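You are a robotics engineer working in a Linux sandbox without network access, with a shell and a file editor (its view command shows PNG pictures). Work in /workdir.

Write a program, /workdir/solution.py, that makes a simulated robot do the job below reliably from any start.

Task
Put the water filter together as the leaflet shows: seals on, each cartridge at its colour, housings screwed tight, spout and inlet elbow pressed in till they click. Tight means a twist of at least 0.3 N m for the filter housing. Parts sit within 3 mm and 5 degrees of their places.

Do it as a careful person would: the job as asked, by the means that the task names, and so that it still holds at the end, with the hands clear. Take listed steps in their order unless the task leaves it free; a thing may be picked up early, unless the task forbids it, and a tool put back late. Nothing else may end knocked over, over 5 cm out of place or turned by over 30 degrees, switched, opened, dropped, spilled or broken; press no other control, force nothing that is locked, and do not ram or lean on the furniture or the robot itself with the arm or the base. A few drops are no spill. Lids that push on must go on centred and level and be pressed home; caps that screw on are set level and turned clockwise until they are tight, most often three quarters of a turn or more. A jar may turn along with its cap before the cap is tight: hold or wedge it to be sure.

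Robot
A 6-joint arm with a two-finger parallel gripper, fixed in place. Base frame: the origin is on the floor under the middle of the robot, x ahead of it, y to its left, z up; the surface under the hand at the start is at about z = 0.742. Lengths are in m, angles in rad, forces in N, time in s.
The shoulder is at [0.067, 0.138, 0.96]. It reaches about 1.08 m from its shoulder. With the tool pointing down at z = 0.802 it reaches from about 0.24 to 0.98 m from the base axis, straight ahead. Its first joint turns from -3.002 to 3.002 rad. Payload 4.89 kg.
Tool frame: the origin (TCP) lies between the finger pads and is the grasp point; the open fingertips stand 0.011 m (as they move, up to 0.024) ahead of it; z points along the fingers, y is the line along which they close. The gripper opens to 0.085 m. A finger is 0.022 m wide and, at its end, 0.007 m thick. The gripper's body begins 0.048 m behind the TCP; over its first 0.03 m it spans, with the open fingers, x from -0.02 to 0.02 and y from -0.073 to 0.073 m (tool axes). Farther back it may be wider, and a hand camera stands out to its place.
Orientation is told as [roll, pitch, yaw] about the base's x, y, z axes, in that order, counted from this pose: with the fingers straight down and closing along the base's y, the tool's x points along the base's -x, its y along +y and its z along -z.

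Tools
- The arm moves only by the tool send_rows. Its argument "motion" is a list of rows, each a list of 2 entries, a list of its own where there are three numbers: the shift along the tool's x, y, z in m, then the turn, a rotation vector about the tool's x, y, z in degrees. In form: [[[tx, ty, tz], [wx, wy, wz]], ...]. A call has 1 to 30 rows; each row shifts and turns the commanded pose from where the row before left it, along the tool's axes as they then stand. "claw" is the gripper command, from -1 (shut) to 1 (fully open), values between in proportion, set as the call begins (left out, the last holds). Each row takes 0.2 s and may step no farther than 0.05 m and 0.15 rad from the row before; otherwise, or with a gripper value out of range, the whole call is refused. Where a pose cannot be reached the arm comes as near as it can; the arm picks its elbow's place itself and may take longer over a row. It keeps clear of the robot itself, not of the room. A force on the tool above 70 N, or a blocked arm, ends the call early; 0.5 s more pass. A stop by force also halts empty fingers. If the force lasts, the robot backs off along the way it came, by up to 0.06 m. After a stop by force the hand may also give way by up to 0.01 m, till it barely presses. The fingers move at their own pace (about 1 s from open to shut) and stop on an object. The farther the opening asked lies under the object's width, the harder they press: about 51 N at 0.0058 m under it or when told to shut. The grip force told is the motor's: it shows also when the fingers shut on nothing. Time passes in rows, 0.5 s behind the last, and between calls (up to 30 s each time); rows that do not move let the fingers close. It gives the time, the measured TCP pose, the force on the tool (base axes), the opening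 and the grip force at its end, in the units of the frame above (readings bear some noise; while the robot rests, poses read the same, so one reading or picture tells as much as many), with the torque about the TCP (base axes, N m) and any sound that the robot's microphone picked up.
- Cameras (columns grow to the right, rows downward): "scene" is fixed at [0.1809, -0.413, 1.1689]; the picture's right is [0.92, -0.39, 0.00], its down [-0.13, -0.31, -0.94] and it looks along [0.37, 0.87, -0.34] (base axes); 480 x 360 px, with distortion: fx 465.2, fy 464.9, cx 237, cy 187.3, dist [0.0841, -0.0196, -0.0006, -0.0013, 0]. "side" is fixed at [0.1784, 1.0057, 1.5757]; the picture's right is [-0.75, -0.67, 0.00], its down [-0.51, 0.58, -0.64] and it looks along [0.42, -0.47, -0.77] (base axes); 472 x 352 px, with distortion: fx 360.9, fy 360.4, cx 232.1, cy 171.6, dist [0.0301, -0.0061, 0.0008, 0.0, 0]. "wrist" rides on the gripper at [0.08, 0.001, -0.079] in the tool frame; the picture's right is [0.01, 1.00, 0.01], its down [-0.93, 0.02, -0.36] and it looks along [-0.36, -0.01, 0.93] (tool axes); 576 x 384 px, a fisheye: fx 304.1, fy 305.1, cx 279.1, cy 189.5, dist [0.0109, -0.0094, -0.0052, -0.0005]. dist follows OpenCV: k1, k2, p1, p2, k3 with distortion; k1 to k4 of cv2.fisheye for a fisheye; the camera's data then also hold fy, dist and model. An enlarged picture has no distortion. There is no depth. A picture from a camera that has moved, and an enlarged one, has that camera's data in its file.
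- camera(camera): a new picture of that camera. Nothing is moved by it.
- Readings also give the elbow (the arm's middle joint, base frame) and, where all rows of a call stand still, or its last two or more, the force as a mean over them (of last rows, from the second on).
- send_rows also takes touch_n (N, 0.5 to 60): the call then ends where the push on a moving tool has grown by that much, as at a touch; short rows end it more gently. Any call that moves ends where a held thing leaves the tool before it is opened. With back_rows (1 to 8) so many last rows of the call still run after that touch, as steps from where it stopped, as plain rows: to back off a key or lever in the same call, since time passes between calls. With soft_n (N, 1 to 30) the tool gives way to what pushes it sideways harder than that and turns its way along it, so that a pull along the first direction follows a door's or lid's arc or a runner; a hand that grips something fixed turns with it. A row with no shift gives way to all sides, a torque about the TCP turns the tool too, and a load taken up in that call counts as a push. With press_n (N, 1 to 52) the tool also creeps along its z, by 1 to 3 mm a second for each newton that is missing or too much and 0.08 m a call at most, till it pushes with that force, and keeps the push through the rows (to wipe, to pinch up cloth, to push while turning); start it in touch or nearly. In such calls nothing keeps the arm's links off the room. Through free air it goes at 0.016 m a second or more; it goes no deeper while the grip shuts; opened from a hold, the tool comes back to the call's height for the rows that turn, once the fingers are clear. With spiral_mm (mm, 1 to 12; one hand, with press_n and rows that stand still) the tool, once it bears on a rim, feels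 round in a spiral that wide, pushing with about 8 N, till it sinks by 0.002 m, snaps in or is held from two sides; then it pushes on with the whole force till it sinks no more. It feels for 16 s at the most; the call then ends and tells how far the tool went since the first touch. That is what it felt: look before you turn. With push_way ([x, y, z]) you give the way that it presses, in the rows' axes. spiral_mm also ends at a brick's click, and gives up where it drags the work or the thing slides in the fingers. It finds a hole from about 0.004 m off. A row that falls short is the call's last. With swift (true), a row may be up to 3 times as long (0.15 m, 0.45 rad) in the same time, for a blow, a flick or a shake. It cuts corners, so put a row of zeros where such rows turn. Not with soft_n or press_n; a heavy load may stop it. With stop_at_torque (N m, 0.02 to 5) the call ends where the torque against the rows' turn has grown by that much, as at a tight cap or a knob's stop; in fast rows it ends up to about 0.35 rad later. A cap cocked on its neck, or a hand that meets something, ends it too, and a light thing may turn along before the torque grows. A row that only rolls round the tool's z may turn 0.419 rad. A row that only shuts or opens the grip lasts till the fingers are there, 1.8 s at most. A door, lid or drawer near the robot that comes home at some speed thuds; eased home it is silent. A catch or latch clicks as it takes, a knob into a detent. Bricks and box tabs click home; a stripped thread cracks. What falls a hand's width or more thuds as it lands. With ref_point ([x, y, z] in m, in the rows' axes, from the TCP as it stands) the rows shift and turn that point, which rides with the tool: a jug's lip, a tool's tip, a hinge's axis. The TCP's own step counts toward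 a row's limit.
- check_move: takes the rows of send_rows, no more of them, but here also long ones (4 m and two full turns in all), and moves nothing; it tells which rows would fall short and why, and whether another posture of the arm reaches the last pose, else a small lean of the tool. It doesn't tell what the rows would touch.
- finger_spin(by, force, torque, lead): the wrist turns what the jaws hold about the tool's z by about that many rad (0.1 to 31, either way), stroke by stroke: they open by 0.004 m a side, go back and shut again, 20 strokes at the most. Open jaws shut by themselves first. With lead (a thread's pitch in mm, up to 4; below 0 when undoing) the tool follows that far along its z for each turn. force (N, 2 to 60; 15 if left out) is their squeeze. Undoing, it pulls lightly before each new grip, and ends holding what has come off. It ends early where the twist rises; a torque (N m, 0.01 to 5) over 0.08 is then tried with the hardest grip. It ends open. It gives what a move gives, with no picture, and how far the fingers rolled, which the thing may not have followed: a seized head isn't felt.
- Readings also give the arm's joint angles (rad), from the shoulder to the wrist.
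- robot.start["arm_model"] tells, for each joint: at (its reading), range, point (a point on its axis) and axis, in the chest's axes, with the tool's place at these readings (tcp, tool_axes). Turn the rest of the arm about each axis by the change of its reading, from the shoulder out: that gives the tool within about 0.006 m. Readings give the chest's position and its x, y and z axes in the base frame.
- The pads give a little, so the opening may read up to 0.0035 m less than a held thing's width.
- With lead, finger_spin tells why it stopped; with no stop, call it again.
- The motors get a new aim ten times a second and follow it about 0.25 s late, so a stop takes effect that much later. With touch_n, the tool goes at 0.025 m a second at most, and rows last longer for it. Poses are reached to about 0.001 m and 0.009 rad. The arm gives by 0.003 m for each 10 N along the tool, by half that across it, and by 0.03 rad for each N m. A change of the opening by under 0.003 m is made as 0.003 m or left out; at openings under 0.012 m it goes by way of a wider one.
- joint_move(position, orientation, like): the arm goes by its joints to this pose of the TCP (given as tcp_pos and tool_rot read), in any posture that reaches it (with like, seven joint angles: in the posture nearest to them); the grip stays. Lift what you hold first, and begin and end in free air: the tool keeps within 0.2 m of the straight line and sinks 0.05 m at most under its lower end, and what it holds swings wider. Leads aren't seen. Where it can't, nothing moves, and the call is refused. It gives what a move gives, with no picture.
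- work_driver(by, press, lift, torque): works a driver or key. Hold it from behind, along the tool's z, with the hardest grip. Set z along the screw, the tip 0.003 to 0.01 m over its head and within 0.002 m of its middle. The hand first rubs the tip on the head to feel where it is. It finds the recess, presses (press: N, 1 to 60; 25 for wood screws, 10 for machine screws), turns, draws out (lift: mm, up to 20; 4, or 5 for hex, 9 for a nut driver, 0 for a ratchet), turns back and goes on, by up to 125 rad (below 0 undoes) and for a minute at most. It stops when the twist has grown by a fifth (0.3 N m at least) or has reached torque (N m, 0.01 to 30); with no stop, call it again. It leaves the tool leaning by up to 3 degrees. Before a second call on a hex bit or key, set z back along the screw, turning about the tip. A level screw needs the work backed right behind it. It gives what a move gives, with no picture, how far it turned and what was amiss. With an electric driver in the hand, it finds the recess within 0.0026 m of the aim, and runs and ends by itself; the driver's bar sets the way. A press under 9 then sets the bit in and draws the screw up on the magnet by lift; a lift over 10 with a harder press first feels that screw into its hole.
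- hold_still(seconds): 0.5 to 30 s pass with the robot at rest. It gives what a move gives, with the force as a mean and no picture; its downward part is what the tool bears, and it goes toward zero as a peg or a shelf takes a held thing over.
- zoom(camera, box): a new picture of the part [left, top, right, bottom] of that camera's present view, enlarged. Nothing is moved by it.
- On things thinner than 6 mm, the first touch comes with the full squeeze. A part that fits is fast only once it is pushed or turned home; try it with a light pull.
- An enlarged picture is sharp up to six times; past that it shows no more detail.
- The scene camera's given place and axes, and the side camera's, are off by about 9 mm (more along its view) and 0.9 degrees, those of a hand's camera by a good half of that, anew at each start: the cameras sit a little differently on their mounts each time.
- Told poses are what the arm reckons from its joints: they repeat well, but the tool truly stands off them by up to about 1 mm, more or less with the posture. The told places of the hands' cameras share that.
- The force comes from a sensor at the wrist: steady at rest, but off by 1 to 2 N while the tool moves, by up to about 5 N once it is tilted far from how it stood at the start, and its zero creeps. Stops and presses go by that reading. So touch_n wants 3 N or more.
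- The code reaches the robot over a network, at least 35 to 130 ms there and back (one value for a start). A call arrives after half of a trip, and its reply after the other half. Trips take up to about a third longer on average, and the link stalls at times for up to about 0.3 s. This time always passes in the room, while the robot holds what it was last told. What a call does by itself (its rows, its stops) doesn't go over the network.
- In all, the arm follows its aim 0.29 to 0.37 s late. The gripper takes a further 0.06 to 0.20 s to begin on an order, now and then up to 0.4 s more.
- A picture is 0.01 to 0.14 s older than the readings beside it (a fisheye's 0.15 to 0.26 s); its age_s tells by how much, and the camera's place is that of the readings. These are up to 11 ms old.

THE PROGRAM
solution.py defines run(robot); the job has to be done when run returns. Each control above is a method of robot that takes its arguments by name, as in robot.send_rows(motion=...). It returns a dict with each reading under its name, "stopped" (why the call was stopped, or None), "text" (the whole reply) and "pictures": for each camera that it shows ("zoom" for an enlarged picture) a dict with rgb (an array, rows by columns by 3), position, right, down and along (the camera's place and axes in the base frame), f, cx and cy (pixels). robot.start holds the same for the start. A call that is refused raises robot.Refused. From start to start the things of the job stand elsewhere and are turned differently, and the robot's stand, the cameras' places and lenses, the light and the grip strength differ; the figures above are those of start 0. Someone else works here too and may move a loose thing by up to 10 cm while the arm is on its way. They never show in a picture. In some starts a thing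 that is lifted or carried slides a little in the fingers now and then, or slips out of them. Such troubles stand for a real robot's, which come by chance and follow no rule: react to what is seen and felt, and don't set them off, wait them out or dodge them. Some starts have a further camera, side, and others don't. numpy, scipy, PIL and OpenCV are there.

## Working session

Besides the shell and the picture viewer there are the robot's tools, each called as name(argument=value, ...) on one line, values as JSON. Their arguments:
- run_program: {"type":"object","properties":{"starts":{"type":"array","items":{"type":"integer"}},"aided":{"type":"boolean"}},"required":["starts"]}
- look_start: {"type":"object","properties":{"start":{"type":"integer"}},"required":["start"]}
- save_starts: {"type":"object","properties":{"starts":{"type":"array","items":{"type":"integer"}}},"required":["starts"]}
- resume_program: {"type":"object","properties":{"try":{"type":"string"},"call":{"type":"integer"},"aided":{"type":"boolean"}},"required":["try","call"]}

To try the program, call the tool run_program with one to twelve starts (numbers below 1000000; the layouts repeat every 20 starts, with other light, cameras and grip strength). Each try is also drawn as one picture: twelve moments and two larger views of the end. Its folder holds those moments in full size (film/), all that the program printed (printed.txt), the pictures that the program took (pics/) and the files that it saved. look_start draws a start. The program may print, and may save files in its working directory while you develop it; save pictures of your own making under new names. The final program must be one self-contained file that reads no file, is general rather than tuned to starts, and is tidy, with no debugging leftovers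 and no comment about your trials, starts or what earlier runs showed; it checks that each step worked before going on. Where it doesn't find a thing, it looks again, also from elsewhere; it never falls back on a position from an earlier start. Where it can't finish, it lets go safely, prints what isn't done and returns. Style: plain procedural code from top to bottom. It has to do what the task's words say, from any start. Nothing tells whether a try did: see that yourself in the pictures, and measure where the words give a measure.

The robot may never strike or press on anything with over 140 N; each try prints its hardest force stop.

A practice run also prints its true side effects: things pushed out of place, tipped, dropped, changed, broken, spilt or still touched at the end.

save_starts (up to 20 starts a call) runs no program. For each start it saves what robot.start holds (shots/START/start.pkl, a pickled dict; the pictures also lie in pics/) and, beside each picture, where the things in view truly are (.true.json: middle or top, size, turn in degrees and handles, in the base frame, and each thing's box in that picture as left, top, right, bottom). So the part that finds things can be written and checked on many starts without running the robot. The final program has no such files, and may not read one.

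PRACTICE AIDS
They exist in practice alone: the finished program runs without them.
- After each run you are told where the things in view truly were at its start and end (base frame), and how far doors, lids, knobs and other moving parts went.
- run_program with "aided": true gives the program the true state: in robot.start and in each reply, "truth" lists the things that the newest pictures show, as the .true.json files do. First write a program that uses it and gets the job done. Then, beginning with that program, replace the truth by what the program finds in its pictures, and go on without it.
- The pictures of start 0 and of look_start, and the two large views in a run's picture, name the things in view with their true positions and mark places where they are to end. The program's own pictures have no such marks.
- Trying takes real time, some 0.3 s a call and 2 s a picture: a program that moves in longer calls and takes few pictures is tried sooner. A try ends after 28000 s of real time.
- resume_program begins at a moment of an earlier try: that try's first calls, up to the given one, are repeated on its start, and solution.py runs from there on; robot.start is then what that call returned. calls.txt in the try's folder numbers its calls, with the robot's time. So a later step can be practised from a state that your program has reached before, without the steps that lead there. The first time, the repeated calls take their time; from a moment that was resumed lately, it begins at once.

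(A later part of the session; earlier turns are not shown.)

View /workdir/pics/m2.png

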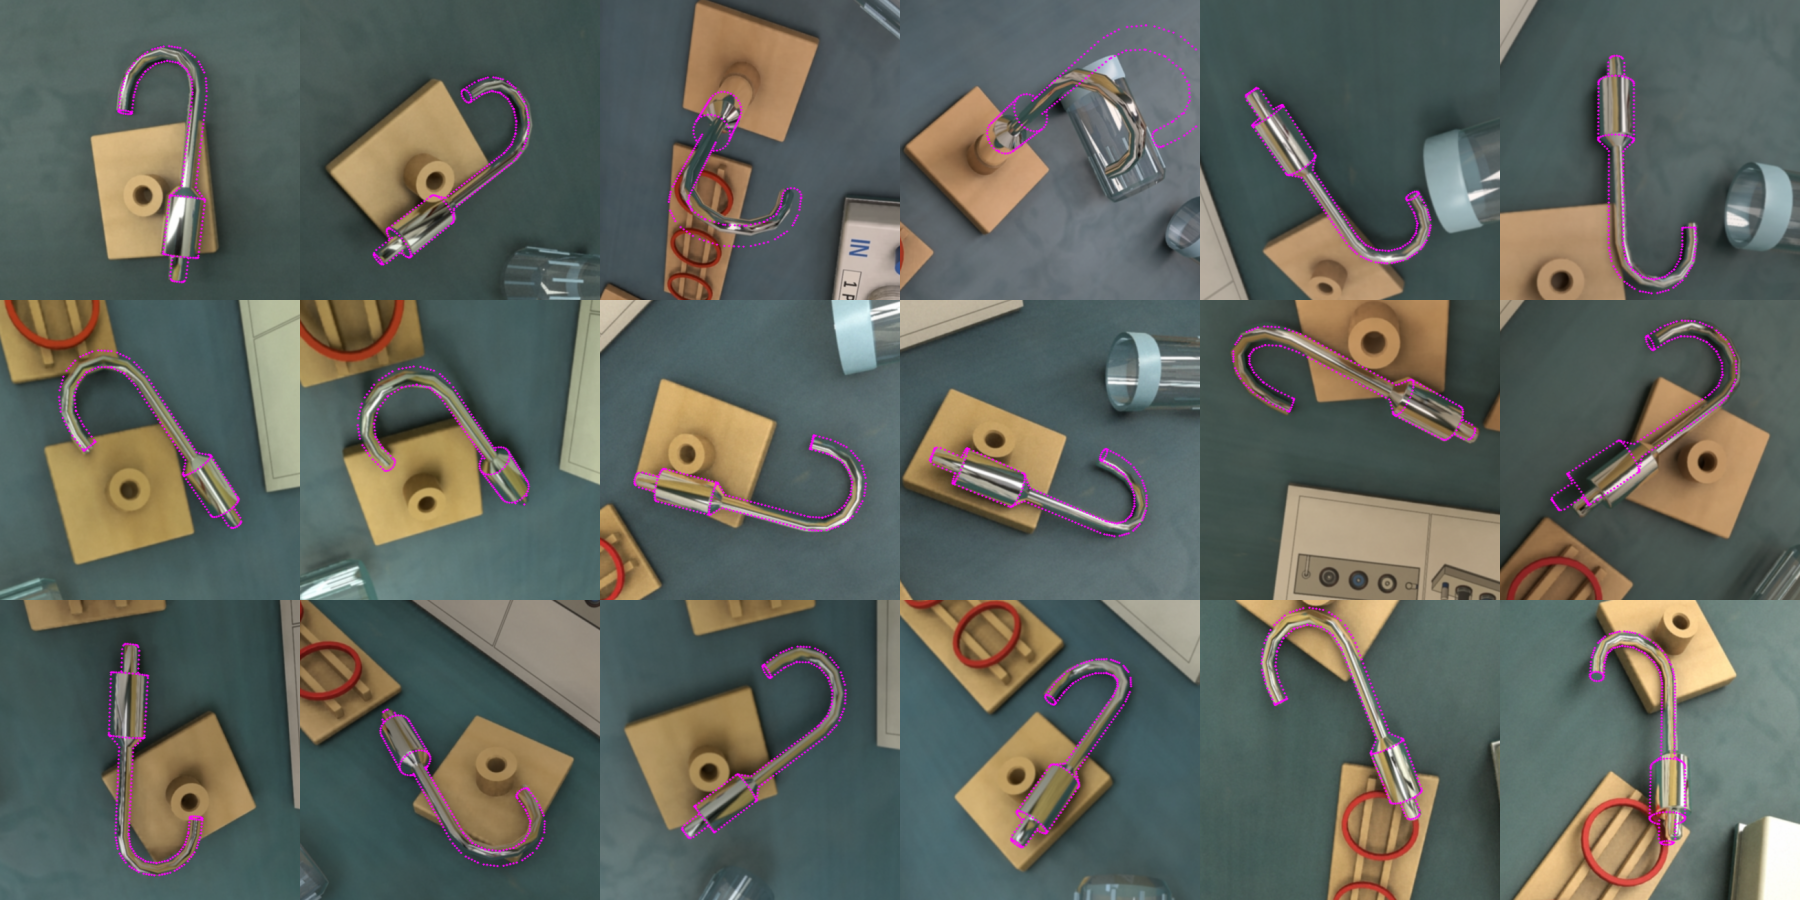

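```bash
cd /workdir && ls -la . src dev && wc -l src/*.py dev/*.py
```

```text
.:
total 72
drwxr-xr-x  8 agent agent  4096 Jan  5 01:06 .
drwxr-xr-x 22 root  root   4096 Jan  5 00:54 ..
drwxr-xr-x  2 agent agent  4096 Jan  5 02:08 dev
drwxr-xr-x  2 agent agent  4096 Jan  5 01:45 pics
drwxr-xr-x 31 agent agent  4096 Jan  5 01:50 runs
drwxr-xr-x 26 agent agent  4096 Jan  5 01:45 shots
-rw-r--r--  1 agent agent  1264 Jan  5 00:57 show.py
-rw-r--r--  1 agent agent 27190 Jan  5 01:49 solution.py
drwxr-xr-x  2 agent agent  4096 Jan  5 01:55 src
drwxr-xr-x  3 agent agent  4096 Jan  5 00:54 start0

dev:
total 64
drwxr-xr-x 2 agent agent 4096 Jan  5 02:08 .
drwxr-xr-x 8 agent agent 4096 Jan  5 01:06 ..
-rw-r--r-- 1 agent agent 1210 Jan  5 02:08 close.py
-rw-r--r-- 1 agent agent 2477 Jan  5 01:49 collect.py
-rw-r--r-- 1 agent agent 1830 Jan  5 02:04 det.py
-rw-r--r-- 1 agent agent 1752 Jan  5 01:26 exp_head.py
-rw-r--r-- 1 agent agent 4665 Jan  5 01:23 gen.py
-rw-r--r-- 1 agent agent 1683 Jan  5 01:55 lib.py
-rw-r--r-- 1 agent agent  471 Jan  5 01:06 m1.py
-rw-r--r-- 1 agent agent 1656 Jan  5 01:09 m2.py
-rw-r--r-- 1 agent agent 3110 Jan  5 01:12 m3.py
-rw-r--r-- 1 agent agent  809 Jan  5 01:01 mont.py
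-rw-r--r-- 1 agent agent 2790 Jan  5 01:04 mot0.py
-rw-r--r-- 1 agent agent 2598 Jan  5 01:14 mot1.py
-rw-r--r-- 1 agent agent 1409 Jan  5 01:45 util.py

src:
total 68
drwxr-xr-x 2 agent agent  4096 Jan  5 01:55 .
drwxr-xr-x 8 agent agent  4096 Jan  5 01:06 ..
-rw-r--r-- 1 agent agent  6262 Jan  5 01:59 10_head.py
-rw-r--r-- 1 agent agent  9768 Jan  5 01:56 20_arm.py
-rw-r--r-- 1 agent agent  7018 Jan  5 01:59 30_camera.py
-rw-r--r-- 1 agent agent  4936 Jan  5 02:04 32_room.py
-rw-r--r-- 1 agent agent  7317 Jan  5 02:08 34_fit.py
-rw-r--r-- 1 agent agent 10439 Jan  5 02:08 36_search.py
-rw-r--r-- 1 agent agent  1699 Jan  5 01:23 50_grasp.py
  167 src/10_head.py
  205 src/20_arm.py
  135 src/30_camera.py
   96 src/32_room.py
  134 src/34_fit.py
  173 src/36_search.py
   35 src/50_grasp.py
   16 dev/close.py
   36 dev/collect.py
   22 dev/det.py
   22 dev/exp_head.py
   68 dev/gen.py
   23 dev/lib.py
   10 dev/m1.py
   21 dev/m2.py
   39 dev/m3.py
   14 dev/mont.py
   61 dev/mot0.py
   51 dev/mot1.py
   27 dev/util.py
 1355 total
```

```bash
cd /workdir && cat src/10_head.py src/20_arm.py
```

```text
"""Assembles the three-stage water filter: seals, cartridges, housings, inlet elbow, spout."""
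from copy import copy
from types import SimpleNamespace

import cv2
import numpy as np
from numpy.linalg import inv, norm
from scipy import ndimage
from scipy.spatial import ConvexHull, cKDTree
from scipy.spatial.transform import Rotation

MM = 0.001
DEG = np.pi / 180
FULL_OPENING = 0.085
UP = np.array([0.0, 0.0, 1.0])
FINGERS_DOWN = np.diag([-1.0, 1.0, -1.0, 1.0])


# ---------------------------------------------------------------- poses

def shift(x=0.0, y=0.0, z=0.0):
    pose = np.eye(4)
    pose[:3, 3] = x, y, z
    return pose


def turn(axis, angle):
    i, j = {"x": (1, 2), "y": (2, 0), "z": (0, 1)}[axis]
    pose = np.eye(4)
    pose[i, i] = pose[j, j] = np.cos(angle)
    pose[j, i], pose[i, j] = np.sin(angle), -np.sin(angle)
    return pose


def twist(vector):
    pose = np.eye(4)
    pose[:3, :3] = Rotation.from_rotvec(vector).as_matrix()
    return pose


def rotation_vector(pose):
    return Rotation.from_matrix(pose[:3, :3]).as_rotvec()


def apply(pose, points):
    return np.asarray(points, float) @ pose[:3, :3].T + pose[:3, 3]


def unit(vectors):
    return vectors / (norm(vectors, axis=-1, keepdims=True) + 1e-12)


def above(pose, height):
    return shift(z=height) @ pose


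def heading(vector):
    return np.arctan2(vector[1], vector[0])


def wrapped(angle):
    return (angle + np.pi) % (2 * np.pi) - np.pi


def tilt_of(pose):
    """Angle between a pose's z and the vertical."""
    return np.arccos(np.clip(pose[2, 2], -1, 1))


def between(start, goal, share):
    step = inv(start) @ goal
    return start @ shift(*(share * step[:3, 3])) @ twist(share * rotation_vector(step))


# ---------------------------------------------------------------- shapes of the parts
# Sizes are in mm for a kit of nominal size; the kit's true size is measured on its base.
# A part is a list of cones. Its z runs up from the end that goes onto the base, and the
# elbow's arm and the spout's neck point along its x.

def cone(start, end, radius, end_radius=None, bore=0.0, rims=(0, 1)):
    """Ends are points, or heights on the z axis; rims tells which ends show an edge."""
    ends = [np.array([0, 0, e] if np.isscalar(e) else e, float) for e in (start, end)]
    return SimpleNamespace(ends=ends, radii=(radius, end_radius or radius), bore=bore, rims=rims,
                           axis=unit(ends[1] - ends[0]), length=norm(ends[1] - ends[0]))


NECK_X = (-85.0, 0.0, 85.0)
PORT_X = {"elbow": -149.9, "spout": 149.9}
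LABEL = np.array([[-35.04, -49.45, 0.45], [35.04, -49.45, 0.45], [35.04, -33.25, 0.45], [-35.04, -33.25, 0.45]])
PLATE_HEIGHT = 36.0
NECK_HEIGHT = 16.0
SPIGOT_HEIGHT = 22.0
PORT_HEIGHT = 18.0
STEM_LENGTH = 16.0
COLOURS = ("white", "blue", "black")

STEM = [cone(0, 1.5, 3.75, 5, rims=(0,)), cone(1.5, STEM_LENGTH, 5, rims=())]
BEND = [(26 - 26 * np.cos(a), 0, 117 + 26 * np.sin(a)) for a in np.linspace(0, np.pi, 9)]
TUBE = [(0, 0, 58)] + BEND + [(52, 0, 105)]
SHAPES = {
    "seal": [cone(0, 3.5, 27.5, bore=23.5)],
    "cartridge": [cone(0, 96, 18, bore=6.4)],
    "housing": [cone(0, 18, 27.1), cone(18, 98, 26, rims=()), cone(98, 104.5, 26, 22.4, rims=(1,))],
    "elbow": STEM + [cone(16, 48.3, 8.8), cone(48.3, 50, 8.8, 7, rims=()),
                     cone((0, 0, 40), (21.9, 0, 40), 7.4, rims=(1,)),
                     cone((21.9, 0, 40), (26, 0, 40), 5.9, rims=(1,))],
    "spout": STEM + [cone(16, 52, 11), cone(52, 58, 11, 5, rims=())]
    + [cone(a, b, 4.4, rims=(1,) if b == TUBE[-1] else ()) for a, b in zip(TUBE, TUBE[1:])],
    "base": [cone((x, 0, 0), (x, 0, NECK_HEIGHT), 22.5, bore=19.6) for x in NECK_X]
    + [cone((x, 0, 0), (x, 0, SPIGOT_HEIGHT), 6) for x in NECK_X]
    + [cone((x, 0, 0), (x, 0, PORT_HEIGHT), 10.15) for x in PORT_X.values()],
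    "holder": [cone(14, 32, 12, bore=5.6)],
}
BOXES = {"base": ((-177, -56, -PLATE_HEIGHT), (177, 56, 0)), "holder": ((-38, -42, 1), (38, 42, 14))}


def spokes(axis, count):
    """Unit vectors spread evenly round an axis."""
    first = unit(np.cross(axis, [0.01, 1.0, 0.02]))
    angles = np.arange(count)[:, None] * 2 * np.pi / count
    return np.cos(angles) * first + np.sin(angles) * np.cross(axis, first)


def lattice(low, high, spacing):
    """Points that fill a box, its corners included."""
    ticks = [np.linspace(a, b, int(np.ceil(abs(b - a) / spacing - 1e-6)) + 1) for a, b in zip(low, high)]
    return np.stack(np.meshgrid(*ticks, indexing="ij"), -1).reshape(-1, len(low))


def skin(kind, spacing=3.5):
    """Points on the surface of a shape."""
    points = []
    if kind in BOXES:
        block = lattice(*BOXES[kind], spacing)
        points.append(block[np.isclose(block[:, None], BOXES[kind]).any((1, 2))])
    for c in SHAPES[kind]:
        rings = [(t, c.radii[0] + t * (c.radii[1] - c.radii[0]))
                 for t in np.linspace(0, 1, int(c.length / spacing) + 2)]
        rings += [(t, r) for t in c.rims for r in np.arange(c.bore, c.radii[t] - 1, spacing)]
        points += [c.ends[0] + t * c.length * c.axis + r * spokes(c.axis, int(2 * np.pi * r / spacing) + 1)
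                   for t, r in rings]
    return np.vstack(points)


SKINS = {kind: skin(kind) for kind in SHAPES}
CORNERS = {kind: points[ConvexHull(points).vertices] for kind, points in SKINS.items()}
MIDDLES = {kind: (points.min(0) + points.max(0)) / 2 for kind, points in SKINS.items()}


def inside(kind, points, margin=0.0, solid=False):
    """Which points lie in a shape that is grown by the margin; solid fills its bores."""
    result = np.zeros(points.shape[:-1], bool)
    if kind in BOXES:
        result |= ((points + margin > BOXES[kind][0]) & (points - margin < BOXES[kind][1])).all(-1)
    for c in SHAPES[kind]:
        along = (points - c.ends[0]) @ c.axis
        off = np.sqrt(np.abs(((points - c.ends[0]) ** 2).sum(-1) - along ** 2))
        result |= ((abs(along - c.length / 2) < c.length / 2 + margin) & (solid | (off > c.bore - margin))
                   & (off < c.radii[0] + (c.radii[1] - c.radii[0]) * along / c.length + margin))
    return result


def on_part(job, pose, points):
    """Where points of a shape lie when the part has this pose."""
    return apply(pose, np.asarray(points, float) * job.mm)


# ---------------------------------------------------------------- the arm and the room it needs

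def arm_geometry(start):
    """Link lengths and joint ranges, from the robot's own model."""
    model = start["arm_model"]
    used = [0, 1, 3, 4, 5, 6]
    point, axis = np.array(model["point"])[used], np.array(model["axis"])[used]
    limits = np.array(model["range"])[used] + [0.08, -0.08]
    limits[2, 0] = 0.3                      # short of a straight elbow
    limits[4] = 0.4, np.pi - 0.4            # short of a singular wrist
    return SimpleNamespace(
        shoulder=point[0] + start["chest position"], limits=limits,
        upper=norm(np.cross(point[2] - point[1], axis[1])), fore=norm(np.cross(point[3] - point[2], axis[1])),
        offset=(point[4] - point[0]) @ axis[1], wrist=abs((point[5] - point[4]) @ axis[4]),
        hand=(model["tcp"] - point[4]) @ axis[5])


def joints_for(arm, pose):
    """Joint angles for a tool pose, elbow up; None where it is out of reach."""
    centre = pose[:3, 3] - arm.hand * pose[:3, 2] - arm.shoulder
    radius = np.hypot(centre[0], centre[1])
    if radius < 0.27:
        return None
    pan = heading(centre) - np.arcsin(arm.offset / radius)
    m = turn("z", -pan) @ pose @ FINGERS_DOWN
    pitch, lean, roll = np.arctan2(m[0, 2], m[2, 2]), np.arcsin(m[1, 2]), -np.arctan2(m[1, 0], m[1, 1])
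    out = np.sqrt(radius ** 2 - arm.offset ** 2) - arm.wrist * np.cos(pitch)
    up = centre[2] + arm.wrist * np.sin(pitch)
    cosine = (out ** 2 + up ** 2 - arm.upper ** 2 - arm.fore ** 2) / (2 * arm.upper * arm.fore)
    if abs(cosine) > 1:
        return None
    elbow = np.arccos(cosine)
    lift = np.arctan2(out, up) - np.arctan2(arm.fore * np.sin(elbow), arm.upper + arm.fore * cosine)
    joints = np.array([pan, lift, elbow, lift + elbow - pitch, np.pi / 2 + lean, roll])
    return joints if np.all((joints > arm.limits[:, 0]) & (joints < arm.limits[:, 1])) else None


def link_poses(arm, joints):
    """Poses of the elbow, of the forearm's end and of the tool."""
    elbow = shift(*arm.shoulder) @ turn("z", joints[0]) @ turn("y", joints[1]) @ shift(z=arm.upper)
    wrist = elbow @ turn("y", joints[2]) @ shift(z=arm.fore) @ turn("y", -joints[3])
    tool = (wrist @ shift(arm.wrist, arm.offset) @ turn("x", np.pi / 2 - joints[4]) @ turn("z", -joints[5])
            @ FINGERS_DOWN @ shift(z=arm.hand))
    return elbow, wrist, tool


def fingertip(opening):
    """How far the fingertips stand ahead of the TCP."""
    return np.sqrt(0.057 ** 2 - (opening / 2 - 0.0055) ** 2) - 0.0325


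def balls(low, high, margin=0.0):
    """Balls (x, y, z, radius) that fill a box."""
    low, high = np.array(low, float), np.array(high, float)
    radius = (high - low).min() / 2
    centres = lattice(low + radius, high - radius, 1.2 * radius)
    return np.c_[centres, np.full(len(centres), radius + margin)]


def hand_balls(job, opening, load=None, grasp=None):
    """Balls round the hand in the tool's axes, with the thing that it holds by that grasp."""
    y, z = opening / 2 / MM, fingertip(opening) / MM
    finger = np.vstack([balls((-11, y, z - 38), (11, y + 7.5, z)),
                        np.c_[lattice((-10.5, y + 0.5, z - 0.5), (10.5, y + 7, z - 0.5), 7), np.full(8, 0.5)],
                        balls((-8, y + 6.5, z - 43), (8, y + 14.5, z - 5.5)),
                        balls((-14, y - 1, z - 58), (14, y + 33.5, z - 40), 1.5),
                        balls((-19, y / 2 + 28, -78), (19, y / 2 + 52, z - 54), 2),
                        balls((-19, 40, -98), (19, y / 4 + 63, -66), 3)])
    body = np.vstack([balls((-19, -40, -100), (19, 40, -48), 2), balls((-62, -16, -128), (-36, 16, -82), 7),
                      balls((-40, -40, -305), (40, 40, -92), 10),
                      [[*(job.camera[:3, 3] / MM + [4, 0, -10]), 26], [55, 0, -108, 18]]])
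    spheres = np.vstack([finger, finger * [1, -1, 1, 1], body]) * MM
    if load is None:
        return spheres
    points = on_part(job, inv(grasp), SKINS[load.kind][::5])
    return np.vstack([spheres, np.c_[points, np.zeros(len(points))]])


def obstacles(job, *ignored):
    """Points on everything that stands on the table."""
    clouds = [on_part(job, thing.pose, SKINS[thing.kind]) for thing in job.things
              if thing.pose is not None and not any(thing is other for other in (job.load, *ignored))]
    return cKDTree(np.vstack(clouds + [job.leaflet]), balanced_tree=False, compact_nodes=False)


def clearance(job, tree, pose, hand, floor=0.0):
    """Least gap between robot and room at a tool pose, counted up to 2 cm; -1 where out of reach.

    The gap to the table counts as larger by floor, since the table's height is well known.
    """
    joints = joints_for(job.arm, pose)
    if joints is None:
        return -1.0
    elbow, wrist, _ = link_poses(job.arm, joints)
    links = np.vstack([np.linspace(elbow[:3, 3], wrist[:3, 3], 9),
                       apply(wrist, [[0, -0.025, 0], [0, 0.05, 0], [0, 0.1, 0], [-0.025, job.arm.offset, 0],
                                     [0.04, job.arm.offset, 0]])])
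    in_hand = apply(pose, hand[:, :3])
    centres, radii = np.vstack([in_hand, links]), np.r_[hand[:, 3], np.full(len(links), 0.06)]
    to_walls = job.walls[:, 2] - in_hand[:, :2] @ job.walls[:, :2].T - hand[:, 3:]
    gap = min((centres[:, 2] - radii).min() - job.table + floor, to_walls.min(initial=0.02))
    for group in (radii < 0.012, radii >= 0.012):
        if gap > -0.01:
            distance = tree.query(centres[group], distance_upper_bound=radii[group].max() + 0.02)[0]
            gap = min(gap, (distance - radii[group]).min())
    return gap


def line_clearance(job, tree, start, goal, hand, floor=0.0, steps=4):
    gap = 1.0
    for share in np.linspace(1, 0, steps + 1) ** 0.5:
        gap = min(gap, clearance(job, tree, between(start, goal, share), hand, floor))
        if gap < -0.005:
            break
    return gap


# ---------------------------------------------------------------- moving

def note(job, reading):
    job.reading = reading
    roll, pitch, yaw = reading["tool_rot"]
    job.tool = shift(*reading["tcp_pos"]) @ turn("z", yaw) @ turn("y", pitch) @ turn("x", roll) @ FINGERS_DOWN
    job.joints = np.delete(reading["joint angles"], 2)
    return reading


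def follow(job, poses, opening=None, **options):
    """Takes the tool through the poses, one a row. A stop that was not asked for is a mishap."""
    if opening is not None:
        options["claw"] = float(np.clip(2 * opening / FULL_OPENING - 1, -1, 1))
    while poses:
        steps = [inv(a) @ b for a, b in zip([job.tool] + poses, poses[:30])]
        rows = [[step[:3, 3].tolist(), (rotation_vector(step) / DEG).tolist()] for step in steps]
        stopped = note(job, job.robot.send_rows(motion=rows, **options))["stopped"]
        if not stopped:
            poses = poses[30:]
        elif "left the tool" in stopped and job.load is None:
            poses = poses[np.argmin([norm(pose - job.tool) for pose in poses[:30]]):]
        elif "left the tool" in stopped or options.keys() <= {"claw"}:
            raise RuntimeError(stopped.split(";")[0])
        else:
            break
    return job.reading


def slide(job, goal, step=0.02, turn_step=0.1, rest=0, **options):
    """Moves the tool along a straight line."""
    way = inv(job.tool) @ goal
    count = int(max(norm(way[:3, 3]) / step, norm(rotation_vector(way)) / turn_step)) + 1
    poses = [between(job.tool, goal, (i + 1) / count) for i in range(count)]
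    return follow(job, poses + [goal] * rest, **options)


def settle(job, goal):
    """Moves to a pose along a straight line and takes out what error remains."""
    for _ in range(3):
        error = inv(job.tool) @ goal
        if norm(error[:3, 3]) < 0.7 * MM and norm(rotation_vector(error)) < 0.012:
            break
        slide(job, goal)


def travel(job, goal, opening=None):
    """Moves through free air by the joints, arching as high as the things on the table demand."""
    last = joints_for(job.arm, goal)
    if last is None:
        raise RuntimeError("a pose is out of reach")
    tree = obstacles(job)
    hand = hand_balls(job, max(opening or 0, job.reading["opening"]), job.load, job.grasp)
    routes = []
    for level in (0.0, 0.15, 0.21, 0.27, 0.33, 0.4):
        corners = [job.joints, last]
        for pose, joints in ((job.tool, job.joints), (goal, last)):
            lever = norm((link_poses(job.arm, joints)[1][:3, 3] - job.arm.shoulder)[:2])
            rise = max(job.table + level - pose[2, 3], 0)
            raised = joints_for(job.arm, above(pose, rise))
            corners.insert(-1, joints - np.array([0, 1, 0, 1, 0, 0]) * min(rise / lever, 0.6)
                           if raised is None else raised)
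        route = [job.tool]
        for a, b in zip(corners, corners[1:]):
            fine = [link_poses(job.arm, q)[2] for q in np.linspace(a, b, int(np.abs(b - a).sum() / 0.012) + 1)]
            for pose in fine[1:]:
                step = inv(route[-1]) @ pose
                if pose is fine[-1] or norm(step[:3, 3]) > 0.032 or np.trace(step) < 2 + 2 * np.cos(0.125):
                    route.append(pose)
        route = route[1:] + [goal]
        gaps = [clearance(job, tree, pose, hand) for pose in route]
        routes.append((min(gap for gap in gaps if gap > -1), route))
        if routes[-1][0] >= min(0.015, gaps[-1]):
            break
    gap, route = max(routes, key=lambda entry: entry[0])
    if gap < -0.004:
        raise RuntimeError("there is no free way for the arm")
    follow(job, route, opening)


def set_fingers(job, opening):
    return follow(job, [job.tool] * 3, opening)["opening"]


def pause(job, seconds=0.5):
    return note(job, job.robot.hold_still(seconds=seconds))
```

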